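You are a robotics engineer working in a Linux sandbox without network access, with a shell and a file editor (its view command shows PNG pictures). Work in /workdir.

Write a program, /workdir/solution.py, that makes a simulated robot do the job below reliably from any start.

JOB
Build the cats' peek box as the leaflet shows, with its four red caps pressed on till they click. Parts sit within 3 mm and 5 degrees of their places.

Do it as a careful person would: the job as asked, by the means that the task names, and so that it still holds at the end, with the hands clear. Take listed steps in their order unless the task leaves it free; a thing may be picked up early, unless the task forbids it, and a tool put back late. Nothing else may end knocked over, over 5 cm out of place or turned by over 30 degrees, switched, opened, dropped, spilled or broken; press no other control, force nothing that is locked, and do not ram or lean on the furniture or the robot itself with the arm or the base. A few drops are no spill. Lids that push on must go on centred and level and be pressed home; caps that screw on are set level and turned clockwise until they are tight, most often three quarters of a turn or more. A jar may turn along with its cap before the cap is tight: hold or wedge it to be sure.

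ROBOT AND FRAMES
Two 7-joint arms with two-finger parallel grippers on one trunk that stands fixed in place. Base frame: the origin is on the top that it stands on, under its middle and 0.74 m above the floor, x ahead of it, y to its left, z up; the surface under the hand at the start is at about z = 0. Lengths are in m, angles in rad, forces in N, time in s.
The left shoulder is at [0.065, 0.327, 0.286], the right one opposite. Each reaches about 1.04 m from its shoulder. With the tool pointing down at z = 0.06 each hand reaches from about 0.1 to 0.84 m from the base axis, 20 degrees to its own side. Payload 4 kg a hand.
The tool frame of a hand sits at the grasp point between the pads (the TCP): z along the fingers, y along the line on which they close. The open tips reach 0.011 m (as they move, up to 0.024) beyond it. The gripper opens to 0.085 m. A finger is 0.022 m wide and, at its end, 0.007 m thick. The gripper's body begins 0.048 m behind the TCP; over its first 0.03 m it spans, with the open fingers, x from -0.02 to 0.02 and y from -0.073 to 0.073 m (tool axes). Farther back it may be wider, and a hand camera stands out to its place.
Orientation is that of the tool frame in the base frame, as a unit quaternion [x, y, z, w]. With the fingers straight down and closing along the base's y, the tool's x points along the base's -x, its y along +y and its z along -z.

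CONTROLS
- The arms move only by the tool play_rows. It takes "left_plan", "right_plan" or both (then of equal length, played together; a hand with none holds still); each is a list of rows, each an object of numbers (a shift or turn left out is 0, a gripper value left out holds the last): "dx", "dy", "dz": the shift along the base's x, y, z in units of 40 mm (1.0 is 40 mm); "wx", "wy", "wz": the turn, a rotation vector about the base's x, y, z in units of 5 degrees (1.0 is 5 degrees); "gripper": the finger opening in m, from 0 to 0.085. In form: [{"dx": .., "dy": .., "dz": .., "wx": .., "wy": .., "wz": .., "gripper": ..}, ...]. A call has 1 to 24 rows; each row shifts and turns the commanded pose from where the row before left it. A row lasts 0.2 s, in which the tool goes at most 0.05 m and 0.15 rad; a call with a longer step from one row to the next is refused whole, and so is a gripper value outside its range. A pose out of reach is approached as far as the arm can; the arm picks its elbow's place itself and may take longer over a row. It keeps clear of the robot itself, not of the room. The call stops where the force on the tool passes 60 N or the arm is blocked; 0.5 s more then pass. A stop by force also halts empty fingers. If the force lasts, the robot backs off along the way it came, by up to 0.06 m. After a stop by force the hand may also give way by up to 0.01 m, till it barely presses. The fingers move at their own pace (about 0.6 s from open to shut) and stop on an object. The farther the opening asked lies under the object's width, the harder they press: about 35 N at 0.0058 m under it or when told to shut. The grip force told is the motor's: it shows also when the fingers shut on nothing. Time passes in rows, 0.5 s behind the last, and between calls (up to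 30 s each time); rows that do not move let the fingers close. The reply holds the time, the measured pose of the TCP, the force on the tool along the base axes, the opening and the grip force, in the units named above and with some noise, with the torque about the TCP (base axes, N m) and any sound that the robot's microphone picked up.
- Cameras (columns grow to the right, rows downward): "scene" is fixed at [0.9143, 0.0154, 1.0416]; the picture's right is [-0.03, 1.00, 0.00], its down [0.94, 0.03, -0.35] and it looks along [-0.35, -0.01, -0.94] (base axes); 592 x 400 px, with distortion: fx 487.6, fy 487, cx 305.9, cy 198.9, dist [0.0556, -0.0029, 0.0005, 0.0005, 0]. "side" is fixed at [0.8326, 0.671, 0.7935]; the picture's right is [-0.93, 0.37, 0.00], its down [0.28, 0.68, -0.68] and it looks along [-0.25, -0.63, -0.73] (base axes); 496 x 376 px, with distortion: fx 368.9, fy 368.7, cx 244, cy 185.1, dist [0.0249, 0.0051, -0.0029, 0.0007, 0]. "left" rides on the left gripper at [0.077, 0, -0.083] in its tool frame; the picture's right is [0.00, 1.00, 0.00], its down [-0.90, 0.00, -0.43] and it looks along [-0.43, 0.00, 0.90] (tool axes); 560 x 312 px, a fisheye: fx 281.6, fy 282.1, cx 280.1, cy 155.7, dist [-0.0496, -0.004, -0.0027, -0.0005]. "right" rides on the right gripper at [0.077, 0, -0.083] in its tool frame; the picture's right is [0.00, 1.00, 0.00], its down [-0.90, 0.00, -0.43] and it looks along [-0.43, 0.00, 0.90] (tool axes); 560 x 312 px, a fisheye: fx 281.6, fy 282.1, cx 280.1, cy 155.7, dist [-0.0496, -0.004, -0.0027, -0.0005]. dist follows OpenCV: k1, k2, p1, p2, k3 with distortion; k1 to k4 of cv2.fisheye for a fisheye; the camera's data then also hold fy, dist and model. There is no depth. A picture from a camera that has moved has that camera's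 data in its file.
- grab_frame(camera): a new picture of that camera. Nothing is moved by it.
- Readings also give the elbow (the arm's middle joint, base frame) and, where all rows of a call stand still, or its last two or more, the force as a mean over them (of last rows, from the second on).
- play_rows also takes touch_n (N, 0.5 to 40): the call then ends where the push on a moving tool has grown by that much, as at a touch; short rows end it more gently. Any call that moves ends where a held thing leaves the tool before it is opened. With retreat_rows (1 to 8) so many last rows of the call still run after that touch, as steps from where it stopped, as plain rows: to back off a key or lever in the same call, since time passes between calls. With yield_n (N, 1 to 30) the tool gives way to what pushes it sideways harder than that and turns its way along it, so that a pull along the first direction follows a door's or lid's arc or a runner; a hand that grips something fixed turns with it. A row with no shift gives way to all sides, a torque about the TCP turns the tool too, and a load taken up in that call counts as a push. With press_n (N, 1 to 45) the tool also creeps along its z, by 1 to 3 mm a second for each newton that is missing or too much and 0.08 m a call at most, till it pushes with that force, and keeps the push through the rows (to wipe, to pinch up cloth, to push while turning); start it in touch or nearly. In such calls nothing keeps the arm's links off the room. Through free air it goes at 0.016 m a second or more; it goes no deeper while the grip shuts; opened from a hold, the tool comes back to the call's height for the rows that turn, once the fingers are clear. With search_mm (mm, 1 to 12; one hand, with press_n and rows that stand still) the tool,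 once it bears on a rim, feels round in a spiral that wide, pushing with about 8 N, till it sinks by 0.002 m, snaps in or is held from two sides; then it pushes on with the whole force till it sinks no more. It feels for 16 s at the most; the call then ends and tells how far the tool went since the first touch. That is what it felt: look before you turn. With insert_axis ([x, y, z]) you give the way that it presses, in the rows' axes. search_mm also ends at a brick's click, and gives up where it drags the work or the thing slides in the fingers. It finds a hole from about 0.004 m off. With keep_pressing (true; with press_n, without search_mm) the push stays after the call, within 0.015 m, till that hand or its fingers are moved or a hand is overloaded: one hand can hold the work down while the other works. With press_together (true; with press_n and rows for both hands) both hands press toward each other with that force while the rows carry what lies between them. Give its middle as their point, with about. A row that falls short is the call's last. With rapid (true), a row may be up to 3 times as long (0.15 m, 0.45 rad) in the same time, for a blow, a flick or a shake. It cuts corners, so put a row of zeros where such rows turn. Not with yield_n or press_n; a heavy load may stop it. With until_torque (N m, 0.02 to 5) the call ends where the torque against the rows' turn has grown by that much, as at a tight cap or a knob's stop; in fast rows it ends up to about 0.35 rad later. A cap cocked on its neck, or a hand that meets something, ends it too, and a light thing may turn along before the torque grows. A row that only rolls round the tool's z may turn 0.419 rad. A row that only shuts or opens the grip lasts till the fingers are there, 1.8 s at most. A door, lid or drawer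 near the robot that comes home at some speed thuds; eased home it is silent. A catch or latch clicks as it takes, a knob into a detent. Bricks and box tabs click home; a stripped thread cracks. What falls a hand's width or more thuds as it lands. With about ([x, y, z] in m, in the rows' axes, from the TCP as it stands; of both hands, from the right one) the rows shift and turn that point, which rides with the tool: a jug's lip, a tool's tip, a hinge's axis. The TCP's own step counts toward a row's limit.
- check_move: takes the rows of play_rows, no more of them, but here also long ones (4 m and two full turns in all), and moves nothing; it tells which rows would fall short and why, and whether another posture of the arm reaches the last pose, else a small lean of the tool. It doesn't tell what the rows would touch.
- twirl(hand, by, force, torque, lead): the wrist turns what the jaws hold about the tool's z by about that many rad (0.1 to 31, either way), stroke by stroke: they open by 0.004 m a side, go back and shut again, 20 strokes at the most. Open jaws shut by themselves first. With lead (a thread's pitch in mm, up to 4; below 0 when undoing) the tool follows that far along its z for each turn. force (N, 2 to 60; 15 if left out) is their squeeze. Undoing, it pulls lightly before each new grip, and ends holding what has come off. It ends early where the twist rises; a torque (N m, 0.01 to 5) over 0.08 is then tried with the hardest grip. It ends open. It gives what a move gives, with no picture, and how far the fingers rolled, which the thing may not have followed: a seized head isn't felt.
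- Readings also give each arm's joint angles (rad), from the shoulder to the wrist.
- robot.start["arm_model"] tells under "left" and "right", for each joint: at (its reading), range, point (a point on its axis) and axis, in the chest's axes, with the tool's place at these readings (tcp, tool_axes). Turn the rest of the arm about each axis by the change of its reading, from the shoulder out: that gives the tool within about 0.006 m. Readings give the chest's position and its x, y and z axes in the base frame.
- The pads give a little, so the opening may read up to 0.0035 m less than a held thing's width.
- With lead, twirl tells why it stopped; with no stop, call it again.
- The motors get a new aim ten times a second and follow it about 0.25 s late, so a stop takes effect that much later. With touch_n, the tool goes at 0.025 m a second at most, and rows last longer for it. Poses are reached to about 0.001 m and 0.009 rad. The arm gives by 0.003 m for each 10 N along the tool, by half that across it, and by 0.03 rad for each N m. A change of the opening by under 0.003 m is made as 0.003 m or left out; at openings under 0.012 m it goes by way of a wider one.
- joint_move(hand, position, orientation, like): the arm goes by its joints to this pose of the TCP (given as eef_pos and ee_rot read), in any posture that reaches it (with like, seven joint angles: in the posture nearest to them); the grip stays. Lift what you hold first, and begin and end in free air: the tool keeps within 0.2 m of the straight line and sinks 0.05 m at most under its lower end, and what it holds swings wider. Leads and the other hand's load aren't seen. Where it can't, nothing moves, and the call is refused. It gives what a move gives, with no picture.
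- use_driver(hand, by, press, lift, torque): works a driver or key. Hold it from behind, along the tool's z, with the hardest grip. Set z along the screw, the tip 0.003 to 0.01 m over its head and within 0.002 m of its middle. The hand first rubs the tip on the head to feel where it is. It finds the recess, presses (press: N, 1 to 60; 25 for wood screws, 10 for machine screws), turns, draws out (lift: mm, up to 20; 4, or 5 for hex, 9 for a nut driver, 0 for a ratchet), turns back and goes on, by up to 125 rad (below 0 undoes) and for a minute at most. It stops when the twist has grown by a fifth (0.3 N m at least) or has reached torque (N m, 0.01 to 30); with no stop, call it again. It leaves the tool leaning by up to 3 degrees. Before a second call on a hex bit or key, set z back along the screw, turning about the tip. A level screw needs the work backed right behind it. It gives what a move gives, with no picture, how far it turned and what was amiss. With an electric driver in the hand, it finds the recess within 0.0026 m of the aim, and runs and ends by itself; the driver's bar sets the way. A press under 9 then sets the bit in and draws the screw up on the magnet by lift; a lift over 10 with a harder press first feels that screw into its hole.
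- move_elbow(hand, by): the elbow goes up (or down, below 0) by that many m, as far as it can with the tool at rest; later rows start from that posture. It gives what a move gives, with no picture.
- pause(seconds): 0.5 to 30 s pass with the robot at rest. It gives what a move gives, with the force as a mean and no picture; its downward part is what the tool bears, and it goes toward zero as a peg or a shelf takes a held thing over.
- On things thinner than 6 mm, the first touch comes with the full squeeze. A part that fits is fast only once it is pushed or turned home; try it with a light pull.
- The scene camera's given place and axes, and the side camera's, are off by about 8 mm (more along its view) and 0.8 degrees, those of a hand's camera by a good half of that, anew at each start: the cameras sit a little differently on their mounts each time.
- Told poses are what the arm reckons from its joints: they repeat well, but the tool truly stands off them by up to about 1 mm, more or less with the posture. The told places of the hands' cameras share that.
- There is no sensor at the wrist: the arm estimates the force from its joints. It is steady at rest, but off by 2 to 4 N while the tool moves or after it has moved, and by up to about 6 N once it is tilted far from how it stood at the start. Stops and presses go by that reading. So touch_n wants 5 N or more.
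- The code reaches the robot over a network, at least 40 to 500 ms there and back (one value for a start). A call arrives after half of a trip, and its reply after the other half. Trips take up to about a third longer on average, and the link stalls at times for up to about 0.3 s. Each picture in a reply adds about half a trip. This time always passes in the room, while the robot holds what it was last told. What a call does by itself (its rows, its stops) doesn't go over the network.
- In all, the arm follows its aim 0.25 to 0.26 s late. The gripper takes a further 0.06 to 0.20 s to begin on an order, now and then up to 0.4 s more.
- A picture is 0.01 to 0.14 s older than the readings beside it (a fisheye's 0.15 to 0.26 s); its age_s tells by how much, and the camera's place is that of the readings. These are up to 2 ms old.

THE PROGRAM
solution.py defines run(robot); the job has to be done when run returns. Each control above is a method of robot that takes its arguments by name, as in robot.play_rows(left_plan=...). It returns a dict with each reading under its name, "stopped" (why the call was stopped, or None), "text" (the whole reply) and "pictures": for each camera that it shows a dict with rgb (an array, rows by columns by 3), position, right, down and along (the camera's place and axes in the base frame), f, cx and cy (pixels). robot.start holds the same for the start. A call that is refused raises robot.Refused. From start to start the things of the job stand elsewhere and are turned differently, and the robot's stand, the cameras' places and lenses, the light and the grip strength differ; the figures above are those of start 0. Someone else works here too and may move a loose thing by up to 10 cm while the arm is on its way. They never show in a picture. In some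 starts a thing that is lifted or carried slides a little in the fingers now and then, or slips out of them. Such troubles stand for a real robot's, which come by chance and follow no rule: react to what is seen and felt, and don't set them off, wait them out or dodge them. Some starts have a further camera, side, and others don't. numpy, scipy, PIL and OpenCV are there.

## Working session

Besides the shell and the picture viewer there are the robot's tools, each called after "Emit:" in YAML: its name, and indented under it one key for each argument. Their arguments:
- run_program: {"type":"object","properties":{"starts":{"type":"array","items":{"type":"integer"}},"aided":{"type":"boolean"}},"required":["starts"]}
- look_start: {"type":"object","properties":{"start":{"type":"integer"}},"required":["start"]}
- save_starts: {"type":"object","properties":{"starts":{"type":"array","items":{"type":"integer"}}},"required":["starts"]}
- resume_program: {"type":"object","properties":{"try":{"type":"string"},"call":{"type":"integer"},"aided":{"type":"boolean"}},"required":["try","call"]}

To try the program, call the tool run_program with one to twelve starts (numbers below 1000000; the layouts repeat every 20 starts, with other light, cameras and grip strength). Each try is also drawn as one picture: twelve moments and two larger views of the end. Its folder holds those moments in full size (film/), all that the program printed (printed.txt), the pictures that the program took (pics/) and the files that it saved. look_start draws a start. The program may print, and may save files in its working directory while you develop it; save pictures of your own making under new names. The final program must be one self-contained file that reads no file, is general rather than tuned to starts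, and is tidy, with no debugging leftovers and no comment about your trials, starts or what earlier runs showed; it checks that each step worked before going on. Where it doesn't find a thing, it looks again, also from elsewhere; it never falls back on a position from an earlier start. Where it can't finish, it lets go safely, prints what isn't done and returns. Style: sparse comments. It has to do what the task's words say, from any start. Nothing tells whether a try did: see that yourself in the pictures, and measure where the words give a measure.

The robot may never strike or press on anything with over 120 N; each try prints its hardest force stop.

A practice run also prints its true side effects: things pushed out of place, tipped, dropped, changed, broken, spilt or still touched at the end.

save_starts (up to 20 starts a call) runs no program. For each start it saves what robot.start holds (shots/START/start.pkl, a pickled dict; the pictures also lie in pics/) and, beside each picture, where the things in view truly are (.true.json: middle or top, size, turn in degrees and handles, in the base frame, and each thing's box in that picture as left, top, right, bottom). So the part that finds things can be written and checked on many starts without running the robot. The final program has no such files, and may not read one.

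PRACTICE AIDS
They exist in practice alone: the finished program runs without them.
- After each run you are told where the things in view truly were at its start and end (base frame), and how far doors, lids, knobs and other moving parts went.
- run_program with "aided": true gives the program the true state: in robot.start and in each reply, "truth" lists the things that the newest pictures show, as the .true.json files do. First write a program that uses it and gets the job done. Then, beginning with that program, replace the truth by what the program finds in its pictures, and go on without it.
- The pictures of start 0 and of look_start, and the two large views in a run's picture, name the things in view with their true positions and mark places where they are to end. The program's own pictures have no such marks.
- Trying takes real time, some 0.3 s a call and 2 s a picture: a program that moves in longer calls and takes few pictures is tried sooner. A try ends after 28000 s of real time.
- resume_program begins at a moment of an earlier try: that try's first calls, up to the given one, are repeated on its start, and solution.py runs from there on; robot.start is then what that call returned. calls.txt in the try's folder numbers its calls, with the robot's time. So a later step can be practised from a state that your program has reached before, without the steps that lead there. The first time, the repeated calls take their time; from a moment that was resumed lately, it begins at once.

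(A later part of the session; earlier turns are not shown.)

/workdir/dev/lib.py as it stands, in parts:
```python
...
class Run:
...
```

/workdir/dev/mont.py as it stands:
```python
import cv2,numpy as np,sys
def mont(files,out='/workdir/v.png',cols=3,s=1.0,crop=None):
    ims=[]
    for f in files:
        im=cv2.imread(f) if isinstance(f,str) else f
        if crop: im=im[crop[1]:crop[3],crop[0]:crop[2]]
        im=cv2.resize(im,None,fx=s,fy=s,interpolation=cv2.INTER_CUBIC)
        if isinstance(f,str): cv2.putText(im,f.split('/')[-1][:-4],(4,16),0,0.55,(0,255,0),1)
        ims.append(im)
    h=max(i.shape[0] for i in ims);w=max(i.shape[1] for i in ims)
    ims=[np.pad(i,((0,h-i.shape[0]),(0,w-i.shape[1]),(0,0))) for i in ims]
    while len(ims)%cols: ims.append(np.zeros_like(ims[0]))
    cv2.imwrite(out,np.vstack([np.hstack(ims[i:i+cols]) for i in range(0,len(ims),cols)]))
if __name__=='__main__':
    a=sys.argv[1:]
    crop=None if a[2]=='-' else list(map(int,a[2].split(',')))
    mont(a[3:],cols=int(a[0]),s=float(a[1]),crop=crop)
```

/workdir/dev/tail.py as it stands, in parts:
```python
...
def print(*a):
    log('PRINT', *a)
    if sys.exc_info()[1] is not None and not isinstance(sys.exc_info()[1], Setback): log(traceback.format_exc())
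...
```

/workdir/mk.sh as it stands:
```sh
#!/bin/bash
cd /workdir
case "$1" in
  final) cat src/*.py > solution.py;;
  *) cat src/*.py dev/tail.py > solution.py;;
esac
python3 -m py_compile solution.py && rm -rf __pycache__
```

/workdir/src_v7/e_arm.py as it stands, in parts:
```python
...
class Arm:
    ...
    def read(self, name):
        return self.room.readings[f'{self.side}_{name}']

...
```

Emit:
resume_program:
  try: "031_start318"
  call: 788
  aided: true

```text
start 318: the program ran to its end; ended at 1870 s after 96 calls; force stops 0; side effects: none; picture: runs/034_start318/film.png
truly, at the start (base frame, m): corner post middle [0.672, -0.447, 0.052], turned -52.0 degrees; corner post middle [0.635, -0.339, 0.053], turned 90.0 degrees; corner post middle [0.578, -0.524, 0.013], turned 161.0 degrees; corner post middle [0.692, -0.221, 0.052], turned 130.0 degrees; long wall middle [0.455, 0.255, 0.038], turned 90.0 degrees; short wall middle [0.555, 0.255, 0.039], turned 90.0 degrees; long wall middle [0.405, 0.255, 0.038], turned 90.0 degrees; short wall middle [0.505, 0.255, 0.039], turned 90.0 degrees; long divider middle [0.655, 0.255, 0.04], turned 90.0 degrees; short divider middle [0.605, 0.255, 0.041], turned 90.0 degrees; peek box lid middle [0.465, -0.305, 0.033], turned 90.0 degrees; post cap middle [0.697, -0.02, 0.02], turned -89.0 degrees; post cap middle [0.591, -0.227, 0.02], turned 149.0 degrees; post cap middle [0.648, -0.025, 0.02], turned -177.0 degrees; post cap middle [0.648, 0.07, 0.02], turned 90.0 degrees; peek box floor middle [0.5, -0.02, 0.018], turned 90.0 degrees
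truly, at the end (base frame, m): corner post middle [0.434, 0.079, 0.057], turned -90.0 degrees; corner post middle [0.568, -0.115, 0.057], turned 90.0 degrees; corner post middle [0.568, 0.079, 0.057], turned 179.0 degrees; corner post middle [0.434, -0.115, 0.057], turned 0.0 degrees; long wall middle [0.434, -0.018, 0.054], turned -90.0 degrees; short wall middle [0.501, -0.116, 0.055], turned 0.0 degrees; long wall middle [0.568, -0.018, 0.054], turned 90.0 degrees; short wall middle [0.502, 0.079, 0.055], turned -180.0 degrees; long divider middle [0.501, -0.018, 0.052], turned 90.0 degrees; short divider middle [0.501, -0.018, 0.053], turned 180.0 degrees; peek box lid middle [0.501, -0.019, 0.099], turned 90.0 degrees; post cap middle [0.568, -0.115, 0.1], turned -121.0 degrees; post cap middle [0.568, 0.079, 0.1], turned 121.0 degrees; post cap middle [0.434, 0.079, 0.1], turned -86.0 degrees; post cap middle [0.434, -0.115, 0.1], turned -93.0 degrees
```

```bash
cd /workdir && cut -c1-220 runs/034_start318/log.txt | head -60
```

```text
[0 0] == add cap #1
[12 1686] inspect cap True +3 0.72 24 [ 399 -138   22] z[ 1.   -0.01  0.  ] yaw89 true[ 0.1 -0.3 -0.3] yaw97.0 tilt88 #2
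[12 1686] PLAN cap 7.55 [ 399 -138   22] z[ 1.   -0.01  0.  ] yaw89 seat [-97.  67.  80.] left [ 0 18 -6] z[ 0.   -0.87  0.5 ] yaw90 right [ 0  0 33] z[ 0.  0. -1.] yaw-0 lean 30 0 cpu 2.0 #3
[18 1702] take left err [-0.4   0.06  0.35 -0.21 -0.13 -0.14] true[ 0.9 -0.3 -0.3] yaw97.0 tilt88
[19 1703]    width 0.0224 41.4 [1.5, -1.6, -0.4]
[20 1705] == hand_over  #4
[21 1705] check left hand would fall short: row 21, 22, 23 (row 21: joint 6, 7 at its end (1 is at the shoulder); short by 0.008 m and 0.087 rad; another posture of the arm reaches the last pose)
[22 1708] REFUSED joint_move it found no way there; nothing moved
[22 1708] PRINT Setback: a move was refused: it found no way there; nothing moved
[22 1708] == set_down  #5
[23 1708] check left hand would fall short: row 12, 14 (row 12: the arm would meet the robot's body; short by 0.028 m and 0.0 rad; no clear posture reaches the last pose from here; it does with the tool turned by [-0.227
[24 1712] REFUSED joint_move it found no way there; nothing moved
[27 1720]     play_rows stopped in row 8 (left hand): touch
[29 1723] == review  #6
[43 1752] register 0.78 [ 0.  -0.   0.2  0. ]
[43 1752] sits cap True [ 0.2 -0.  -0.  -0.1  0.1  0. ] misfit 0.2 [ 0.7  97.92] lead 28 true[ 0.4 -0.2  0.4] yaw-86.0 tilt0 #7
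[43 1752] sits cap True [ 0.2  0.  -0.1 -0.1 -0.1 -0. ] misfit 0.2 [  0.76 143.5 ] lead 37 true[ 0.6 -0.   0.4] yaw-121.0 tilt0 #8
[43 1752] sits cap True [ 0.6  0.2  0.3 -0.3 -0.3 -0. ] misfit 0.7 [ 0.76 93.16] lead 30 true[ 0.6 -0.2  0.5] yaw-93.0 tilt0 #9
[43 1752] sits lid True [-0.1 -0.1  0.  -0.   0.  -0. ] misfit 0.2 [   0.8  1198.82] lead 583 true[-0.5 -0.1 -0.4] yaw90.0 tilt0 #10
[43 1752] == add cap #11
[51 1772] inspect cap True +2 0.74 15 [ 324 -375   12] z[ 0.01 -1.    0.  ] yaw1 true[-0.2 -1.6  0.4] yaw6.0 tilt88 #12
[51 1772] PLAN cap 3.33 [ 324 -375   12] z[ 0.01 -1.    0.  ] yaw1 seat [-97.  67.  80.] right [ 0 17 23] z[ 0.   -0.87 -0.5 ] yaw-90 lean 30 60 cpu 0.6 #13
[57 1786] take right err [-0.08  0.66 -0.33 -0.16 -0.04  0.38] true[ 0.2 -2.5  0.6] yaw6.0 tilt88
[58 1787]    width 0.0228 42.3 [0.3, -3.0, 2.6]
[63 1799] check right hand would fall short: row 11, 12, 13, 14, 15, 16, 17, 18, 19, 20, 21, 22 (row 11: joint 7 at its end (1 is at the shoulder); short by 0.037 m and 0.244 rad; another posture of the arm reaches the l
[65 1808]     joint_move
[70 1818] gauge [0.72 0.54 0.73] inhand [ 0.9  0.2 -0.5  0.3  0.7  0.4] floor [-0.  -0.1 -0.7  0.1] obs [-0.1 -0.7  1.3] err [ 0.5 -0.1 29.5  0.1 -0.9 -0.1] #14
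[71 1822]       lower 18.0 [0. 0.] [-0.8 -0.8 17.8 -0.2  0.1 -0.2] [-1.5, 0.3, 1.1]
[73 1822] gauge [0.77 0.57 0.73] inhand [ 1.2  0.3 -0.7  0.2  1.   0.4] floor [-0.1  0.1  0.1 -0. ] obs [ 0.  -0.6  1.2] err [-0.7 -0.9 18.1 -0.4 -0.2 -0.1] #15
[74 1826]       lower 15.0 [0. 0.] [-0.1  0.6 14.8  0.  -0.  -0.1] [-2.1, -0.4, 1.4]
[75 1828]       lower 11.5 [0. 0.] [ 0.6 -0.8 11.5  0.  -0.  -0.1] [-2.8, 0.3, 1.8]
[76 1830]       lower 2.0 [0. 0.] [ 0.7  0.5  6.5 -0.1 -0.4 -0.2] [-3.9, -2.3, 7.7]
[78 1830] gauge [0.76 0.65 0.73] inhand [ 1.3  0.3 -0.8  0.2  1.3  0.4] floor [ 0.3 -0.2  0.1 -0.1] obs [ 0.2 -1.1  0.8] err [ 0.2  0.7  6.6 -0.2 -0.7 -0.2] #16
[78 1830] THREAD cap 9 tries 1
[82 1837] register 0.73 [0.4 0.1 0.3 0. ]
[82 1837] sits cap True [-0.   0.1  1.4 -0.3 -0.1 -0. ] misfit 1.4 [ 0.79 84.17] lead 26 true[-0.1  0.   2.5] yaw121.0 tilt0 #17
[85 1846]    press at [-148.9  440.4  167.1] [0.9, -0.8, -0.5] None
[87 1850]    press at [ 0.2  0.1 44.8] [0.4, -0.9, -0.4] None
[88 1854]     play_rows stopped in row 14 (right hand): touch
[88 1854]    press at [ 0.2  0.1 21.4] [1.0, -0.4, 2.1] stopped in row 14 (right hand): the force on the tool change
[89 1857]     play_rows heard: snap
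[89 1857]    press at [ 2.8  1.  19.7] [-3.8, -4.7, 25.0] None
[90 1859]    press at [ 0.5 -0.2 51.5] [0.1, 0.1, 0.0] None
[91 1861]    press at [ 0.4 -0.2 51.1] [0.3, 0.2, -0.1] None
[94 1870] PRINT The peek box is built.
[94 1870] END cpu 17 MB 205
```

```bash
cd /workdir && ./mk.sh && awk 'length>120' src/*.py | wc -l; cat dev/sum.sh; df -h . | tail -1
```

```text
0
#!/bin/bash
# sum.sh RUN : one line per start
for d in /workdir/runs/$1*; do echo "${d##*/}: $(grep -E "THREAD|PRINT|END|== (hand|set|hunt)|Error|REFUSED|False" $d/log.txt | grep -v "tries 1$" | sed -E 's/PRINT //; s/Setback: //; s/ \[-? ?[0-9. -]+\]//g; s/^\[([0-9]+) [0-9]+\]/\1/' | cut -c1-70 | head -${2:-24} | tr '\n' '|')"; done
/dev/vda        252G  3.8G   78G   5% /
```

Emit:
run_program:
  starts: [330,331,332,333,334,335,336,337,338,339]
  aided: true

```text
start 330: the program ran to its end; ended at 1262 s after 727 calls; force stops 0; side effects: none; picture: runs/035_start330/film.png
truly, at the start (base frame, m): corner post middle [0.585, -0.322, 0.052], turned -169.0 degrees; corner post middle [0.635, -0.239, 0.053], turned 90.0 degrees; corner post middle [0.602, -0.367, 0.042], turned -103.0 degrees; corner post middle [0.635, -0.107, 0.053], turned 180.0 degrees; long wall middle [0.455, 0.355, 0.038], turned 90.0 degrees; short wall middle [0.555, 0.355, 0.039], turned 90.0 degrees; long wall middle [0.405, 0.355, 0.038], turned 90.0 degrees; short wall middle [0.505, 0.355, 0.039], turned 90.0 degrees; long divider middle [0.655, 0.355, 0.04], turned 90.0 degrees; short divider middle [0.605, 0.355, 0.041], turned 90.0 degrees; peek box lid middle [0.465, -0.205, 0.033], turned 90.0 degrees; post cap middle [0.687, -0.12, 0.02], turned 57.0 degrees; post cap middle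 [0.482, 0.235, 0.02], turned -149.0 degrees; post cap middle [0.67, 0.076, 0.02], turned 137.0 degrees; post cap middle [0.648, 0.17, 0.02], turned 90.0 degrees; peek box leaflet middle [0.199, -0.046, 0.133], turned 81.0 degrees
truly, at the end (base frame, m): corner post middle [0.567, -0.018, 0.057], turned 90.0 degrees; corner post middle [0.433, -0.017, 0.057], turned 0.0 degrees; corner post middle [0.567, 0.176, 0.057], turned -180.0 degrees; corner post middle [0.434, 0.177, 0.057], turned -90.0 degrees; long wall middle [0.567, 0.08, 0.054], turned 90.0 degrees; short wall middle [0.501, -0.017, 0.055], turned 0.0 degrees; long wall middle [0.433, 0.08, 0.054], turned 90.0 degrees; short wall middle [0.5, 0.176, 0.055], turned 180.0 degrees; long divider middle [0.5, 0.08, 0.052], turned -90.0 degrees; short divider middle [0.5, 0.08, 0.053], turned -180.0 degrees; peek box lid middle [0.5, 0.08, 0.099], turned 90.0 degrees; post cap middle [0.567, -0.018, 0.1], turned 80.0 degrees; post cap middle [0.433, -0.017, 0.1], turned 104.0 degrees; post cap middle [0.434, 0.177, 0.1], turned -109.0 degrees; post cap middle [0.567, 0.176, 0.1], turned -156.0 degrees; tea towel middle [0.75, -0.702, 0.142], its own corners [[0.917, -0.815, 0.14], [0.915, -0.811, 0.142], [0.908, -0.812, 0.143], [0.904, -0.812, 0.146]], 27% lying open

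start 331: the program ran to its end; ended at 1380 s after 747 calls; force stops 0; side effects: none; picture: runs/035_start331/film.png
truly, at the start (base frame, m): corner post middle [0.567, -0.52, 0.013], turned -166.0 degrees; corner post middle [0.671, -0.474, 0.042], turned 142.0 degrees; corner post middle [0.635, -0.273, 0.053], turned 0.0 degrees; corner post middle [0.635, -0.207, 0.053], turned -180.0 degrees; long wall middle [0.455, 0.255, 0.038], turned 90.0 degrees; short wall middle [0.555, 0.255, 0.039], turned 90.0 degrees; long wall middle [0.405, 0.255, 0.038], turned 90.0 degrees; short wall middle [0.505, 0.255, 0.039], turned 90.0 degrees; long divider middle [0.655, 0.255, 0.04], turned 90.0 degrees; short divider middle [0.605, 0.255, 0.041], turned 90.0 degrees; peek box lid middle [0.405, -0.341, 0.031], turned 3.0 degrees; post cap middle [0.648, -0.11, 0.02], turned 90.0 degrees; post cap middle [0.648, -0.05, 0.02], turned 90.0 degrees; post cap middle [0.648, 0.01, 0.02], turned 90.0 degrees; post cap middle [0.648, 0.07, 0.02], turned 90.0 degrees; peek box leaflet middle [0.188, 0.043, 0.133], turned 89.0 degrees
truly, at the end (base frame, m): corner post middle [0.567, 0.077, 0.057], turned -180.0 degrees; corner post middle [0.568, -0.116, 0.057], turned 90.0 degrees; corner post middle [0.434, -0.117, 0.057], turned 0.0 degrees; corner post middle [0.434, 0.077, 0.057], turned -90.0 degrees; long wall middle [0.568, -0.02, 0.054], turned 90.0 degrees; short wall middle [0.501, -0.117, 0.055], turned -180.0 degrees; long wall middle [0.434, -0.02, 0.054], turned -90.0 degrees; short wall middle [0.501, 0.077, 0.055], turned -180.0 degrees; long divider middle [0.501, -0.02, 0.052], turned 90.0 degrees; short divider middle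 [0.501, -0.02, 0.053], turned 180.0 degrees; peek box lid middle [0.501, -0.02, 0.099], turned -90.0 degrees; post cap middle [0.434, -0.117, 0.1], turned -8.0 degrees; post cap middle [0.568, -0.116, 0.1], turned -14.0 degrees; post cap middle [0.434, 0.077, 0.1], turned 82.0 degrees; post cap middle [0.567, 0.077, 0.1], turned 114.0 degrees

start 332: the program ran to its end; ended at 1368 s after 742 calls; force stops 0; side effects: none; picture: runs/035_start332/film.png
truly, at the start (base frame, m): corner post middle [0.582, -0.469, 0.042], turned -12.0 degrees; corner post middle [0.635, -0.339, 0.053], turned 90.0 degrees; corner post middle [0.635, -0.273, 0.053], turned 0.0 degrees; corner post middle [0.69, -0.226, 0.052], turned 179.0 degrees; long wall middle [0.455, 0.255, 0.038], turned 90.0 degrees; short wall middle [0.555, 0.255, 0.039], turned 90.0 degrees; long wall middle [0.405, 0.255, 0.038], turned 90.0 degrees; short wall middle [0.505, 0.255, 0.039], turned 90.0 degrees; long divider middle [0.655, 0.255, 0.04], turned 90.0 degrees; short divider middle [0.605, 0.255, 0.041], turned 90.0 degrees; peek box lid middle [0.465, -0.305, 0.033], turned 90.0 degrees; post cap middle [0.648, -0.11, 0.02], turned 90.0 degrees; post cap middle [0.512, 0.126, 0.02], turned 45.0 degrees; post cap middle [0.712, -0.021, 0.014], turned -72.0 degrees; post cap middle [0.648, 0.07, 0.02], turned 90.0 degrees; peek box floor middle [0.5, -0.02, 0.018], turned 90.0 degrees
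truly, at the end (base frame, m): corner post middle [0.434, -0.117, 0.057], turned 2.0 degrees; corner post middle [0.434, 0.077, 0.057], turned -90.0 degrees; corner post middle [0.568, -0.117, 0.057], turned 90.0 degrees; corner post middle [0.568, 0.077, 0.057], turned 180.0 degrees; long wall middle [0.433, -0.02, 0.054], turned -90.0 degrees; short wall middle [0.501, -0.117, 0.055], turned 0.0 degrees; long wall middle [0.568, -0.02, 0.054], turned -90.0 degrees; short wall middle [0.501, 0.077, 0.055], turned 0.0 degrees; long divider middle [0.5, -0.02, 0.052], turned 90.0 degrees; short divider middle [0.5, -0.02, 0.053], turned -180.0 degrees; peek box lid middle [0.501, -0.02, 0.099], turned 90.0 degrees; post cap middle [0.434, 0.077, 0.1], turned -69.0 degrees; post cap middle [0.568, -0.117, 0.1], turned 128.0 degrees; post cap middle [0.568, 0.077, 0.1], turned -112.0 degrees; post cap middle [0.434, -0.117, 0.1], turned 62.0 degrees

start 333: the program ran to its end; ended at 1365 s after 768 calls; force stops 0; side effects: none; picture: runs/035_start333/film.png
truly, at the start (base frame, m): corner post middle [0.519, -0.409, 0.013], turned -5.0 degrees; corner post middle [0.635, -0.239, 0.053], turned 90.0 degrees; corner post middle [0.635, -0.173, 0.053], turned 0.0 degrees; corner post middle [0.709, 0.165, 0.042], turned -86.0 degrees; long wall middle [0.455, 0.355, 0.038], turned 90.0 degrees; short wall middle [0.555, 0.355, 0.039], turned 90.0 degrees; long wall middle [0.405, 0.355, 0.038], turned 90.0 degrees; short wall middle [0.505, 0.355, 0.039], turned 90.0 degrees; long divider middle [0.655, 0.355, 0.04], turned 90.0 degrees; short divider middle [0.605, 0.355, 0.041], turned 90.0 degrees; peek box lid middle [0.405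, -0.275, 0.033], turned 90.0 degrees; post cap middle [0.577, -0.126, 0.02], turned -104.0 degrees; post cap middle [0.648, 0.05, 0.02], turned 90.0 degrees; post cap middle [0.696, 0.078, 0.02], turned -130.0 degrees; post cap middle [0.651, 0.09, 0.02], turned -177.0 degrees; peek box floor middle [0.5, 0.08, 0.018], turned 90.0 degrees
truly, at the end (base frame, m): corner post middle [0.568, 0.178, 0.057], turned -180.0 degrees; corner post middle [0.568, -0.016, 0.057], turned 89.0 degrees; corner post middle [0.434, 0.178, 0.057], turned -90.0 degrees; corner post middle [0.434, -0.016, 0.057], turned 0.0 degrees; long wall middle [0.568, 0.081, 0.054], turned -90.0 degrees; short wall middle [0.501, -0.016, 0.055], turned -180.0 degrees; long wall middle [0.434, 0.081, 0.054], turned 90.0 degrees; short wall middle [0.501, 0.178, 0.055], turned 0.0 degrees; long divider middle [0.501, 0.081, 0.052], turned 90.0 degrees; short divider middle [0.501, 0.081, 0.053], turned -180.0 degrees; peek box lid middle [0.501, 0.081, 0.099], turned 90.0 degrees; post cap middle [0.434, -0.016, 0.1], turned -157.0 degrees; post cap middle [0.568, -0.016, 0.1], turned 169.0 degrees; post cap middle [0.568, 0.178, 0.1], turned -40.0 degrees; post cap middle [0.434, 0.178, 0.1], turned -141.0 degrees; tea towel middle [0.75, -0.702, 0.142], its own corners [[0.917, -0.815, 0.14], [0.915, -0.811, 0.142], [0.908, -0.812, 0.143], [0.904, -0.812, 0.146]], 27% lying open

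start 334: the program ran to its end; ended at 1778 s after 842 calls; force stops 0; side effects: none; picture: runs/035_start334/film.png
truly, at the start (base frame, m): corner post middle [0.627, -0.511, 0.013], turned -143.0 degrees; corner post middle [0.671, -0.468, 0.042], turned 178.0 degrees; corner post middle [0.635, -0.273, 0.053], turned 0.0 degrees; corner post middle [0.635, -0.207, 0.053], turned 180.0 degrees; long wall middle [0.455, 0.255, 0.038], turned 90.0 degrees; short wall middle [0.555, 0.255, 0.039], turned 90.0 degrees; long wall middle [0.405, 0.255, 0.038], turned 90.0 degrees; short wall middle [0.505, 0.255, 0.039], turned 90.0 degrees; long divider middle [0.655, 0.255, 0.04], turned 90.0 degrees; short divider middle [0.605, 0.255, 0.041], turned 90.0 degrees; peek box lid middle [0.437, -0.347, 0.033], turned 91.0 degrees; post cap middle [0.648, -0.11, 0.02], turned 90.0 degrees; post cap middle [0.685, -0.221, 0.02], turned 176.0 degrees; post cap middle [0.648, 0.01, 0.02], turned 90.0 degrees; post cap middle [0.648, 0.07, 0.02], turned 90.0 degrees; peek box leaflet middle [0.222, 0.024, 0.133], turned 84.0 degrees
truly, at the end (base frame, m): corner post middle [0.569, 0.076, 0.057], turned -180.0 degrees; corner post middle [0.435, 0.077, 0.057], turned -91.0 degrees; corner post middle [0.434, -0.117, 0.057], turned 0.0 degrees; corner post middle [0.569, -0.117, 0.057], turned 88.0 degrees; long wall middle [0.435, -0.021, 0.054], turned -90.0 degrees; short wall middle [0.502, -0.117, 0.055], turned -180.0 degrees; long wall middle [0.569, -0.02, 0.054], turned -90.0 degrees; short wall middle [0.502, 0.077, 0.055], turned 0.0 degrees; long divider middle [0.501, -0.021, 0.052], turned -90.0 degrees; short divider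 middle [0.501, -0.021, 0.053], turned -180.0 degrees; peek box lid middle [0.501, -0.02, 0.099], turned -90.0 degrees; post cap middle [0.569, -0.117, 0.1], turned -27.0 degrees; post cap middle [0.434, -0.117, 0.1], turned -78.0 degrees; post cap middle [0.569, 0.076, 0.1], turned -1.0 degrees; post cap middle [0.435, 0.077, 0.1], turned -24.0 degrees

start 335: the program ran to its end; ended at 1527 s after 797 calls; force stops 0; side effects: none; picture: runs/035_start335/film.png
truly, at the start (base frame, m): corner post middle [0.625, -0.435, 0.052], turned 75.0 degrees; corner post middle [0.567, -0.523, 0.013], turned -161.0 degrees; corner post middle [0.585, -0.273, 0.053], turned 0.0 degrees; corner post middle [0.585, -0.207, 0.053], turned 180.0 degrees; long wall middle [0.405, 0.255, 0.038], turned 90.0 degrees; short wall middle [0.505, 0.255, 0.039], turned 90.0 degrees; long wall middle [0.355, 0.255, 0.038], turned 90.0 degrees; short wall middle [0.455, 0.255, 0.039], turned 90.0 degrees; long divider middle [0.605, 0.255, 0.04], turned 90.0 degrees; short divider middle [0.555, 0.255, 0.041], turned 90.0 degrees; peek box lid middle [0.415, -0.305, 0.033], turned 90.0 degrees; post cap middle [0.598, -0.11, 0.02], turned 90.0 degrees; post cap middle [0.598, -0.05, 0.02], turned 90.0 degrees; post cap middle [0.598, 0.01, 0.02], turned 90.0 degrees; post cap middle [0.598, 0.07, 0.02], turned 90.0 degrees; peek box floor middle [0.45, -0.02, 0.018], turned 90.0 degrees
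truly, at the end (base frame, m): corner post middle [0.384, 0.077, 0.057], turned -89.0 degrees; corner post middle [0.384, -0.117, 0.057], turned 0.0 degrees; corner post middle [0.518, 0.077, 0.057], turned -179.0 degrees; corner post middle [0.518, -0.117, 0.057], turned 89.0 degrees; long wall middle [0.384, -0.02, 0.054], turned -90.0 degrees; short wall middle [0.451, 0.077, 0.055], turned 180.0 degrees; long wall middle [0.518, -0.02, 0.054], turned 90.0 degrees; short wall middle [0.451, -0.117, 0.055], turned -180.0 degrees; long divider middle [0.451, -0.02, 0.052], turned 90.0 degrees; short divider middle [0.451, -0.02, 0.053], turned 0.0 degrees; peek box lid middle [0.451, -0.02, 0.099], turned 90.0 degrees; post cap middle [0.384, -0.117, 0.1], turned 155.0 degrees; post cap middle [0.384, 0.077, 0.1], turned -83.0 degrees; post cap middle [0.518, -0.117, 0.1], turned 99.0 degrees; post cap middle [0.518, 0.077, 0.1], turned 105.0 degrees; tea towel middle [0.7, -0.802, 0.142], its own corners [[0.867, -0.915, 0.14], [0.865, -0.911, 0.142], [0.858, -0.912, 0.143], [0.854, -0.912, 0.146]], 27% lying open

start 336: the program ran to its end; ended at 1375 s after 813 calls; force stops 0; side effects: none; picture: runs/035_start336/film.png
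truly, at the start (base frame, m): corner post middle [0.553, -0.274, 0.042], turned -101.0 degrees; corner post middle [0.599, -0.315, 0.013], turned 152.0 degrees; corner post middle [0.635, -0.073, 0.053], turned 0.0 degrees; corner post middle [0.595, -0.024, 0.052], turned -168.0 degrees; long wall middle [0.455, 0.455, 0.038], turned 90.0 degrees; short wall middle [0.555, 0.455, 0.039], turned 90.0 degrees; long wall middle [0.405, 0.455, 0.038], turned 90.0 degrees; short wall middle [0.505, 0.455, 0.039], turned 90.0 degrees; long divider middle [0.655, 0.455, 0.04], turned 90.0 degrees; short divider middle [0.605, 0.455, 0.041], turned 90.0 degrees; peek box lid middle [0.465, -0.105, 0.033], turned 90.0 degrees; post cap middle [0.511, 0.347, 0.02], turned -29.0 degrees; post cap middle [0.648, 0.15, 0.02], turned 90.0 degrees; post cap middle [0.648, 0.21, 0.02], turned 90.0 degrees; post cap middle [0.648, 0.27, 0.02], turned 90.0 degrees; peek box floor middle [0.5, 0.18, 0.018], turned 90.0 degrees
truly, at the end (base frame, m): corner post middle [0.568, 0.083, 0.057], turned 90.0 degrees; corner post middle [0.568, 0.277, 0.057], turned -180.0 degrees; corner post middle [0.434, 0.082, 0.057], turned 0.0 degrees; corner post middle [0.433, 0.277, 0.057], turned -90.0 degrees; long wall middle [0.568, 0.18, 0.054], turned -90.0 degrees; short wall middle [0.501, 0.277, 0.055], turned 0.0 degrees; long wall middle [0.434, 0.179, 0.054], turned 90.0 degrees; short wall middle [0.502, 0.083, 0.055], turned 0.0 degrees; long divider middle [0.501, 0.18, 0.052], turned -90.0 degrees; short divider middle [0.502, 0.179, 0.053], turned -180.0 degrees; peek box lid middle [0.501, 0.18, 0.099], turned 90.0 degrees; post cap middle [0.433, 0.277, 0.1], turned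 141.0 degrees; post cap middle [0.434, 0.082, 0.1], turned 153.0 degrees; post cap middle [0.568, 0.083, 0.1], turned 116.0 degrees; post cap middle [0.568, 0.277, 0.1], turned 166.0 degrees; tea towel middle [0.75, -0.602, 0.142], its own corners [[0.917, -0.715, 0.14], [0.915, -0.711, 0.142], [0.908, -0.712, 0.143], [0.904, -0.712, 0.146]], 27% lying open

start 337: the program ran to its end; ended at 1439 s after 722 calls; force stops 0; side effects: none; picture: runs/035_start337/film.png
truly, at the start (base frame, m): corner post middle [0.59, -0.329, 0.052], turned 67.0 degrees; corner post middle [0.677, -0.322, 0.052], turned -16.0 degrees; corner post middle [0.635, -0.173, 0.053], turned 0.0 degrees; corner post middle [0.635, -0.107, 0.053], turned -180.0 degrees; long wall middle [0.455, 0.355, 0.038], turned 90.0 degrees; short wall middle [0.555, 0.355, 0.039], turned 90.0 degrees; long wall middle [0.405, 0.355, 0.038], turned 90.0 degrees; short wall middle [0.505, 0.355, 0.039], turned 90.0 degrees; long divider middle [0.655, 0.355, 0.04], turned 90.0 degrees; short divider middle [0.605, 0.355, 0.041], turned 90.0 degrees; peek box lid middle [0.465, -0.205, 0.033], turned 90.0 degrees; post cap middle [0.691, 0.068, 0.02], turned -91.0 degrees; post cap middle [0.648, 0.05, 0.02], turned 90.0 degrees; post cap middle [0.648, 0.11, 0.02], turned 90.0 degrees; post cap middle [0.519, 0.253, 0.02], turned 121.0 degrees; peek box floor middle [0.5, 0.08, 0.018], turned 90.0 degrees
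truly, at the end (base frame, m): corner post middle [0.434, -0.017, 0.057], turned 1.0 degrees; corner post middle [0.568, -0.017, 0.057], turned 89.0 degrees; corner post middle [0.568, 0.177, 0.057], turned -180.0 degrees; corner post middle [0.434, 0.177, 0.057], turned -90.0 degrees; long wall middle [0.434, 0.081, 0.054], turned -90.0 degrees; short wall middle [0.501, -0.017, 0.055], turned 0.0 degrees; long wall middle [0.568, 0.08, 0.054], turned -90.0 degrees; short wall middle [0.501, 0.177, 0.055], turned 0.0 degrees; long divider middle [0.501, 0.081, 0.052], turned -90.0 degrees; short divider middle [0.501, 0.08, 0.053], turned -180.0 degrees; peek box lid middle [0.501, 0.08, 0.099], turned 90.0 degrees; post cap middle [0.568, 0.177, 0.1], turned 100.0 degrees; post cap middle [0.434, 0.177, 0.1], turned 76.0 degrees; post cap middle [0.434, -0.017, 0.1], turned -90.0 degrees; post cap middle [0.568, -0.017, 0.1], turned -148.0 degrees; tea towel middle [0.75, -0.701, 0.142], its own corners [[0.917, -0.815, 0.14], [0.915, -0.811, 0.142], [0.909, -0.812, 0.143], [0.904, -0.812, 0.146]], 27% lying open

start 338: the program ran to its end; ended at 1838 s after 1041 calls; force stops 0; side effects: none; picture: runs/035_start338/film.png
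truly, at the start (base frame, m): corner post middle [0.672, -0.447, 0.052], turned -52.0 degrees; corner post middle [0.635, -0.339, 0.053], turned 90.0 degrees; corner post middle [0.578, -0.524, 0.013], turned 161.0 degrees; corner post middle [0.692, -0.221, 0.052], turned 130.0 degrees; long wall middle [0.455, 0.255, 0.038], turned 90.0 degrees; short wall middle [0.555, 0.255, 0.039], turned 90.0 degrees; long wall middle [0.405, 0.255, 0.038], turned 90.0 degrees; short wall middle [0.505, 0.255, 0.039], turned 90.0 degrees; long divider middle [0.655, 0.255, 0.04], turned 90.0 degrees; short divider middle [0.605, 0.255, 0.041], turned 90.0 degrees; peek box lid middle [0.465, -0.305, 0.033], turned 90.0 degrees; post cap middle [0.697, -0.02, 0.02], turned -89.0 degrees; post cap middle [0.591, -0.227, 0.02], turned 149.0 degrees; post cap middle [0.648, -0.025, 0.02], turned -177.0 degrees; post cap middle [0.648, 0.07, 0.02], turned 90.0 degrees; peek box floor middle [0.5, -0.02, 0.018], turned 90.0 degrees
truly, at the end (base frame, m): corner post middle [0.571, -0.115, 0.057], turned 89.0 degrees; corner post middle [0.438, 0.08, 0.057], turned -90.0 degrees; corner post middle [0.572, 0.079, 0.057], turned 180.0 degrees; corner post middle [0.437, -0.114, 0.057], turned -1.0 degrees; long wall middle [0.572, -0.018, 0.054], turned -90.0 degrees; short wall middle [0.505, 0.08, 0.055], turned -1.0 degrees; long wall middle [0.437, -0.017, 0.054], turned 89.0 degrees; short wall middle [0.504, -0.115, 0.055], turned 0.0 degrees; long divider middle [0.504, -0.017, 0.052], turned -91.0 degrees; short divider middle [0.505, -0.018, 0.053], turned 180.0 degrees; peek box lid middle [0.504, -0.018, 0.099], turned 90.0 degrees; post cap middle [0.571, -0.115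, 0.1], turned 18.0 degrees; post cap middle [0.437, -0.114, 0.1], turned -117.0 degrees; post cap middle [0.438, 0.08, 0.1], turned 178.0 degrees; post cap middle [0.572, 0.079, 0.1], turned 90.0 degrees

start 339: the program ran to its end; ended at 1821 s after 854 calls; force stops 0; side effects: none; picture: runs/035_start339/film.png
truly, at the start (base frame, m): corner post middle [0.58, -0.372, 0.042], turned -130.0 degrees; corner post middle [0.635, -0.239, 0.053], turned 90.0 degrees; corner post middle [0.635, -0.173, 0.053], turned 0.0 degrees; corner post middle [0.598, -0.121, 0.052], turned 135.0 degrees; long wall middle [0.455, 0.355, 0.038], turned 90.0 degrees; short wall middle [0.555, 0.355, 0.039], turned 90.0 degrees; long wall middle [0.405, 0.355, 0.038], turned 90.0 degrees; short wall middle [0.505, 0.355, 0.039], turned 90.0 degrees; long divider middle [0.655, 0.355, 0.04], turned 90.0 degrees; short divider middle [0.605, 0.355, 0.041], turned 90.0 degrees; peek box lid middle [0.465, -0.205, 0.033], turned 90.0 degrees; post cap middle [0.648, -0.01, 0.02], turned 90.0 degrees; post cap middle [0.648, 0.05, 0.02], turned 90.0 degrees; post cap middle [0.5, 0.254, 0.02], turned -96.0 degrees; post cap middle [0.648, 0.17, 0.02], turned 90.0 degrees; peek box floor middle [0.5, 0.08, 0.018], turned 90.0 degrees
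truly, at the end (base frame, m): corner post middle [0.568, -0.017, 0.057], turned 90.0 degrees; corner post middle [0.434, 0.177, 0.057], turned -90.0 degrees; corner post middle [0.434, -0.017, 0.057], turned -1.0 degrees; corner post middle [0.568, 0.177, 0.057], turned -180.0 degrees; long wall middle [0.434, 0.08, 0.054], turned 90.0 degrees; short wall middle [0.501, -0.017, 0.055], turned 0.0 degrees; long wall middle [0.568, 0.079, 0.054], turned 90.0 degrees; short wall middle [0.501, 0.177, 0.055], turned 0.0 degrees; long divider middle [0.501, 0.08, 0.052], turned 90.0 degrees; short divider middle [0.501, 0.08, 0.053], turned 0.0 degrees; peek box lid middle [0.501, 0.08, 0.099], turned -90.0 degrees; post cap middle [0.434, -0.017, 0.1], turned -15.0 degrees; post cap middle [0.568, 0.177, 0.1], turned -161.0 degrees; post cap middle [0.434, 0.177, 0.1], turned 82.0 degrees; post cap middle [0.568, -0.017, 0.1], turned -33.0 degrees; tea towel middle [0.75, -0.702, 0.142], its own corners [[0.917, -0.815, 0.14], [0.915, -0.811, 0.142], [0.908, -0.812, 0.143], [0.904, -0.812, 0.146]], 27% lying open
```

```bash
cd /workdir; dev/sum.sh 035 30
```

```text
035_start330: 727 The peek box is built.|727 END cpu 246 MB 335|
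035_start331: 244 THREAD post 12 tries 2|291 == hand_over  #58|431 THREAD long wall 58 tries 2|493 THREAD short wall 58 tries 2|747 The peek box is built.|747 END cpu 272 MB 340|
035_start332: 742 The peek box is built.|742 END cpu 266 MB 338|
035_start333: 306 == hand_over  #57|548 THREAD short wall 58 tries 2|768 The peek box is built.|768 END cpu 260 MB 337|
035_start334: 81 == hunt cap #11|159 sits long divider False misfit 6.1 lead 3 true[ 6.6  0.6 -0.6] yaw|364 == hand_over  #70|464 THREAD long wall 58 tries 2|842 The peek box is built.|842 END cpu 287 MB 338|
035_start335: 284 == hand_over  #57|326 THREAD post 12 tries 2|432 THREAD long wall 58 tries 2|543 THREAD short wall 58 tries 3|638 sits cap False misfit 3.5 lead -8 true[-3.  -0.2  4.8] yaw-167.0 t|797 The peek box is built.|797 END cpu 289 MB 339|
035_start336: 279 == hand_over  #57|625 the cap is not where it was|654 inspect cap False +2 0.05 -16 z[0. 0. 1.] yaw76 true[ -0.2 -60.6  |654 lost a cap|668 == hunt cap #154|813 The peek box is built.|813 END cpu 277 MB 338|
035_start337: 402 THREAD long wall 58 tries 2|722 The peek box is built.|722 END cpu 261 MB 348|
035_start338: 232 THREAD post 12 tries 4|310 == hand_over  #62|515 lost a short wall|532 == hunt short wall #119|562 the short wall has to be laid down and taken anew|562 == set_down  #125|601 the fingers missed the short wall|637 the fingers missed the short wall|667 the short wall has to be laid down and taken anew|667 == set_down  #167|708 the fingers missed the short wall|746 the fingers missed the short wall|779 == hand_over  #209|1041 The peek box is built.|1041 END cpu 352 MB 338|
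035_start339: 133 a part of the box looks out of place|155 sits long divider False misfit 6.6 lead 0 true[-7.3  0.5 -0.5] yaw|155 the box has come apart|155 == set_down  #25|235 the left hand fell short of its goal|854 The peek box is built.|854 END cpu 275 MB 332|
```

```bash
cd /workdir && awk -F'[][ ]' '$2>=505 && $2<=800' runs/035_start338/log.txt | grep -vE "sits|register" | cut -c1-230
```

```text
[508 836] take left err [-0.16 -0.45 -0.17 -0.12  0.18 -0.26] true[-0.1  0.1 -0.3] yaw90.0 tilt0
[509 837]    width 0.0048 31.7 [0.8, 0.3, 0.8]
[515 850]     play_rows stopped in row 15 (left hand): the held thing left the tool
[515 850] PRINT Setback: lost a short wall
[515 850] == review  #109
[532 882] == hunt short wall #119
[546 910] cand short wall [((0.75), [435, 125, 21]), ((0.75), [435, 125, 21])] #120
[546 910] inspect short wall True +0 0.75 307 [427 150  12] z[ 0.29 -0.91  0.3 ] yaw18 true[ 0.5  0.5 -0.1] yaw18.0 tilt72 #121
[546 910] == add short wall #122
[552 926] inspect short wall True +2 0.84 242 [427 150  13] z[ 0.3  -0.91  0.29] yaw18 true[ 0.5  0.5 -0.2] yaw18.0 tilt72 #123
[552 926] PLAN short wall NO SEAT 1.5463913034788075 [427 150  13] z[ 0.3  -0.91  0.29] yaw18 true[ 0.5  0.5 -0.2] yaw18.0 tilt72 #124
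[560 943] take right err [-0.08 -0.45 -0.86 -0.2  -0.07 -0.22] true[ 0.4  0.1 -0.2] yaw18.0 tilt72
[561 945]    width 0.0344 33.9 [-2.3, -1.4, 0.2]
[562 946] PRINT Setback: the short wall has to be laid down and taken anew
[562 946] == set_down  #125
[565 954]     play_rows stopped in row 12 (right hand): touch
[567 957] == review  #126
[582 985] == add short wall #136
[589 1001] inspect short wall True +2 0.73 219 [331 301   6] z[0.93 0.29 0.2 ] yaw106 true[-0.2  0.1 -0.1] yaw107.0 tilt78 #137
[589 1001] PLAN short wall 4.09 [331 301   6] z[0.93 0.29 0.2 ] yaw106 seat [-97.   0.  73.] right [-50  17  28] z[-0. -1. -0.] yaw0 left [30  0 -6] z[0. 0. 1.] yaw0 lean 12 0 cpu 0.5 #138
[598 1020] take right err [ 0.32  1.17 -0.27 -0.14 -0.08  0.16] true[ 0.   0.2 -0.6] yaw107.0 tilt78
[599 1023]     play_rows stopped in row 1 (right hand): the held thing left the tool
[601 1025]    width 0.0832 0.1 [1.0, -1.1, -0.7]
[601 1025] PRINT Setback: the fingers missed the short wall
[601 1025] == review  #139
[615 1051] == add short wall #149
[625 1073] cand short wall [((0.79), [320, 304, 3])] #150
[625 1073] inspect short wall True +3 0.79 292 [347 312   3] z[-0.96 -0.29  0.  ] yaw107 true[ 0.3 -0.7  0.3] yaw107.0 tilt90 #151
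[625 1073] PLAN short wall 4.95 [347 312   3] z[-0.96 -0.29  0.  ] yaw107 seat [-97.   0.  16.] right [ 20 -17  28] z[0. 1. 0.] yaw0 left [-30   0  63] z[ 0.  0. -1.] yaw180 lean 0 0 cpu 0.5 #152
[634 1097] take right err [-0.14  0.18 -0.44 -0.03 -0.05 -0.07] true[ 0.3 -0.7 -0.4] yaw107.0 tilt90
[637 1101]    width 0.0748 0.1 [0.0, -1.5, -0.8]
[637 1101] PRINT Setback: the fingers missed the short wall
[637 1101] == review  #153
[650 1125] == add short wall #163
[660 1146] cand short wall [((0.72), [330, 310, 3]), ((0.72), [330, 310, 3])] #164
[660 1146] inspect short wall True +3 0.72 257 [358 314   3] z[-0.99 -0.14 -0.  ] yaw-82 true[-0.6 -0.1  0.5] yaw98.0 tilt90 #165
[660 1146] PLAN short wall NO SEAT 2.5420842134064925 [358 314   3] z[-0.99 -0.14 -0.  ] yaw-82 true[-0.6 -0.1  0.5] yaw98.0 tilt90 #166
[665 1159] take left err [-0.84  0.15 -0.36 -0.19  0.08 -0.04] true[-0.5  0.2  0.3] yaw98.0 tilt90
[666 1161]    width 0.0344 34.0 [0.2, -0.4, 1.6]
[667 1162] PRINT Setback: the short wall has to be laid down and taken anew
[667 1162] == set_down  #167
[674 1180]     play_rows stopped in row 8 (left hand): touch
[676 1183] == review  #168
[690 1210] == add short wall #178
[697 1227] inspect short wall True +2 0.78 240 [ 253 -347    3] z[-0.14  0.99 -0.  ] yaw-172 true[0.7 0.2 0.1] yaw8.0 tilt90 #179
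[697 1227] PLAN short wall 4.32 [ 253 -347    3] z[-0.14  0.99 -0.  ] yaw-172 seat [-97.   0.  16.] left [30 17 28] z[-0. -1. -0.] yaw0 right [-30   0  63] z[ 0.  0. -1.] yaw180 lean 0 0 cpu 0.7 #180
[705 1245] take left err [ 0.09 -0.73  0.93  0.08  0.07 -0.13] true[ 0.6  0.2 -0. ] yaw8.0 tilt90
[708 1249]    width 0.0829 0.0 [0.0, -0.5, -0.6]
[708 1249] PRINT Setback: the fingers missed the short wall
[708 1249] == review  #181
[723 1275] == add short wall #191
[734 1300] cand short wall [((0.82), [252, -334, 3]), ((0.82), [252, -334, 3])] #192
[734 1300] inspect short wall True +3 0.82 332 [ 248 -306    3] z[ 0.16 -0.99 -0.  ] yaw9 true[ 0.7 -0.7  0.2] yaw9.0 tilt90 #193
[734 1300] PLAN short wall 4.66 [ 248 -306    3] z[ 0.16 -0.99 -0.  ] yaw9 seat [-97.   0.  16.] left [20 17 28] z[-0. -1. -0.] yaw0 right [-30   0  63] z[ 0.  0. -1.] yaw180 lean 0 0 cpu 0.5 #194
[743 1322] take left err [ 0.62 -1.1   0.94  0.13 -0.1   0.17] true[-0.1 -0.  -0.1] yaw9.0 tilt90
[746 1327]    width 0.0832 0.0 [1.7, -0.2, -0.9]
[746 1327] PRINT Setback: the fingers missed the short wall
[746 1327] == review  #195
[759 1348] == add short wall #205
[769 1370] cand short wall [((0.82), [254, -347, 3]), ((0.82), [254, -347, 3])] #206
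[769 1370] inspect short wall True +3 0.82 326 [ 251 -319    3] z[ 0.12 -0.99  0.  ] yaw-173 true[0.9 0.5 0.1] yaw7.0 tilt90 #207
[769 1370] PLAN short wall 4.87 [ 251 -319    3] z[ 0.12 -0.99  0.  ] yaw-173 seat [-97.   0.  73.] left [ 20 -17  28] z[0. 1. 0.] yaw0 right [-30   0  -6] z[0. 0. 1.] yaw180 lean 0 0 cpu 0.8 #208
[777 1388] take left err [-0.33 -0.31  0.09  0.03 -0.18  0.07] true[0.6 0.2 0.1] yaw7.0 tilt90
[778 1390]    width 0.0571 33.7 [0.2, -0.8, 0.0]
[779 1391] == hand_over  #209
[788 1411] gauge [0.74 0.78 0.7 ] inhand [-0.4  0.3  0.4 -0.  -0.1  0.3] floor [0. 0. 0. 0.] obs [-0.1 -0.1 -0.4] err  #210
[791 1415] gauge [0.76 0.79 0.67] inhand [-0.5  0.3  0.5 -0.  -0.2  0.3] floor [0. 0. 0. 0.] obs [-0.5 -0.1 -0.6] err  #211
[792 1419] take right err [ 0.84  0.6   0.04  0.06  0.11 -0.22] true[-0.1 -0.2 -0. ] yaw161.0 tilt49
[793 1420]    width 0.0053 31.7 [0.0, -2.9, 0.5]
```

```bash
cd /workdir && python3 - <<'EOF'
exec(open('/workdir/dev/lib.py').read())
R=Run('035_start338')
for side,ns in (('right',range(597,602)),('right',range(633,638)),('left',range(704,709)),('left',range(742,747)),('left',range(776,780))):
    for n in ns:
        nm,q=R.R[n]
        if nm!='play_rows': continue
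        w=[(x['centre'],x['yaw'],x['tilt']) for x in q.get('truth') or [] if 'short wall' in x['name'] and x['centre'][2]<0.05]
        print(n,np.array(q[side+'_eef_pos'])*1000,q[side+'_grip_width'],q[side+'_grip_force'],q[side+'_contact_force'],(q['stopped'] or '')[:50],w)
    print()
EOF
grep -h -A3 -E "PLAN (short|long) (wall|divider).* 17  ?28\]|PLAN (short|long) (wall|divider).*-17  ?28\]|PLAN (short|long) (wall|divider).*1[67]  ?30\]" runs/0[123]*/log.txt | grep -E "take|width" | cut -c1-120 | head -40
```

```text
597 [361.4 260.   57.2] 0.0837 0.2 [-0.1, -1.2, -0.4]  [([0.357, 0.309, 0.012], 107.0, 78)]
598 [367.7 262.2  32.6] 0.0837 0.1 [-0.6, -2.4, -1.3]  [([0.357, 0.309, 0.012], 107.0, 78)]
599 [353.1 264.8  38.3] 0.0053 31.7 [-12.7, -3.8, 3.0] stopped in row 1 (right hand): the held thing left [([0.342, 0.309, 0.028], 107.0, 10)]
600 [353.1 264.8  38.1] 0.0832 0.1 [0.0, -0.3, -1.8]  [([0.324, 0.304, 0.017], 108.0, 58)]
601 [355.3 263.4  86.6] 0.0832 0.1 [1.0, -1.1, -0.7]  [([0.32, 0.303, 0.003], 107.0, 90)]

633 [314.5 321.6  45.2] 0.0739 0.0 [-0.2, -1.0, -0.8]  [([0.32, 0.303, 0.003], 107.0, 90)]
634 [313.9 323.   20.4] 0.0739 0.0 [-0.2, -2.1, -0.7]  [([0.32, 0.303, 0.003], 107.0, 90)]
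635 [315.  325.   28.6] 0.0 24.0 [-0.2, -1.9, 7.4]  [([0.328, 0.31, 0.002], 98.0, 90)]
636 [315.1 324.6  28.7] 0.0748 0.0 [0.4, -2.4, -0.9]  [([0.329, 0.31, 0.003], 98.0, 90)]
637 [314.3 322.4  70.8] 0.0748 0.1 [0.0, -1.5, -0.8]  [([0.329, 0.31, 0.003], 98.0, 90)]

704 [ 219.7 -323.7   44.7] 0.0837 0.1 [0.4, -0.1, 0.6]  [([0.25, -0.319, 0.003], 8.0, 90)]
705 [ 219.9 -324.2   21.5] 0.0837 0.1 [0.2, 0.1, -0.7]  [([0.25, -0.319, 0.003], 8.0, 90)]
706 [ 220.1 -324.5   28.8] 0.0 24.1 [0.7, 2.8, 8.9]  [([0.253, -0.335, 0.002], 9.0, 90)]
707 [ 220.  -324.6   28.9] 0.0829 0.1 [1.3, 0.1, -0.6]  [([0.253, -0.335, 0.003], 9.0, 90)]
708 [ 219.9 -323.3   72. ] 0.0829 0.0 [0.0, -0.5, -0.6]  [([0.253, -0.335, 0.003], 9.0, 90)]

742 [ 272.8 -331.9   45.3] 0.0829 0.0 [0.3, -1.1, 0.1]  [([0.253, -0.335, 0.003], 9.0, 90)]
743 [ 273.4 -332.9   21.5] 0.0829 0.0 [-0.1, -1.5, 1.3]  [([0.253, -0.335, 0.003], 9.0, 90)]
744 [ 274.5 -333.9   28.8] 0.0 23.9 [-0.4, 1.3, 8.6]  [([0.255, -0.351, 0.002], 6.0, 90)]
745 [ 274.6 -334.3   28.7] 0.0832 0.1 [-0.5, -0.1, 0.4]  [([0.255, -0.347, 0.003], 7.0, 90)]
746 [ 273.  -331.8   70.9] 0.0832 0.0 [1.7, -0.2, -0.9]  [([0.255, -0.347, 0.003], 7.0, 90)]

776 [ 235.  -348.    44.8] 0.0832 0.1 [-0.7, -0.8, 1.3]  [([0.255, -0.347, 0.003], 7.0, 90)]
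777 [ 234.3 -349.8   20.5] 0.0832 0.0 [0.0, -0.5, 0.1]  [([0.255, -0.347, 0.003], 7.0, 90)]
778 [ 234.3 -349.8   20.9] 0.0571 33.7 [0.2, -0.8, 0.0]  [([0.254, -0.347, 0.003], 7.0, 90)]
779 [ 234.4 -350.1   39. ] 0.0571 33.4 [0.1, -0.9, -0.2]  [([0.254, -0.348, 0.021], 7.0, 90)]

[725 1366] take left err [-0.17 -0.66 -0.68  0.1   0.01 -0.05] true[ 0.8 -0.1 -0.8] yaw90.0 tilt72
[728 1371]    width 0.0836 0.1 [0.0, 0.0, 0.4]
[824 1535] take left err [-0.33  0.7   0.13 -0.11 -0.04  0.45] true[ 0.2 -0.6  0.1] yaw88.0 tilt90
[825 1537]    width 0.0567 37.9 [-0.1, -1.2, 1.8]
[333 617] take left err [-0.38 -0.78  0.89  0.24  0.2   0.32] true[-1.  -0.3  1.3] yaw-179.0 tilt90
[334 619]    width 0.0609 40.6 [-0.1, 0.8, 0.7]
[660 2713] take right err [-0.06  0.32  0.26  0.07  0.18 -0.24] true[-0.1 -0.3 -0.6] yaw92.0 tilt74
[661 2715]    width 0.0566 32.6 [0.9, -0.2, -0.4]
[136 281] take left err [ 0.51 -0.21  0.54  0.06  0.18  0.36] true[-0.3 -0.1  0.4] yaw90.0 tilt90
[137 282]    width 0.0612 32.4 [0.3, 0.3, -0.5]
[598 1020] take right err [ 0.32  1.17 -0.27 -0.14 -0.08  0.16] true[ 0.   0.2 -0.6] yaw107.0 tilt78
[601 1025]    width 0.0832 0.1 [1.0, -1.1, -0.7]
[634 1097] take right err [-0.14  0.18 -0.44 -0.03 -0.05 -0.07] true[ 0.3 -0.7 -0.4] yaw107.0 tilt90
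[637 1101]    width 0.0748 0.1 [0.0, -1.5, -0.8]
[705 1245] take left err [ 0.09 -0.73  0.93  0.08  0.07 -0.13] true[ 0.6  0.2 -0. ] yaw8.0 tilt90
[708 1249]    width 0.0829 0.0 [0.0, -0.5, -0.6]
[743 1322] take left err [ 0.62 -1.1   0.94  0.13 -0.1   0.17] true[-0.1 -0.  -0.1] yaw9.0 tilt90
[746 1327]    width 0.0832 0.0 [1.7, -0.2, -0.9]
[777 1388] take left err [-0.33 -0.31  0.09  0.03 -0.18  0.07] true[0.6 0.2 0.1] yaw7.0 tilt90
[778 1390]    width 0.0571 33.7 [0.2, -0.8, 0.0]
```

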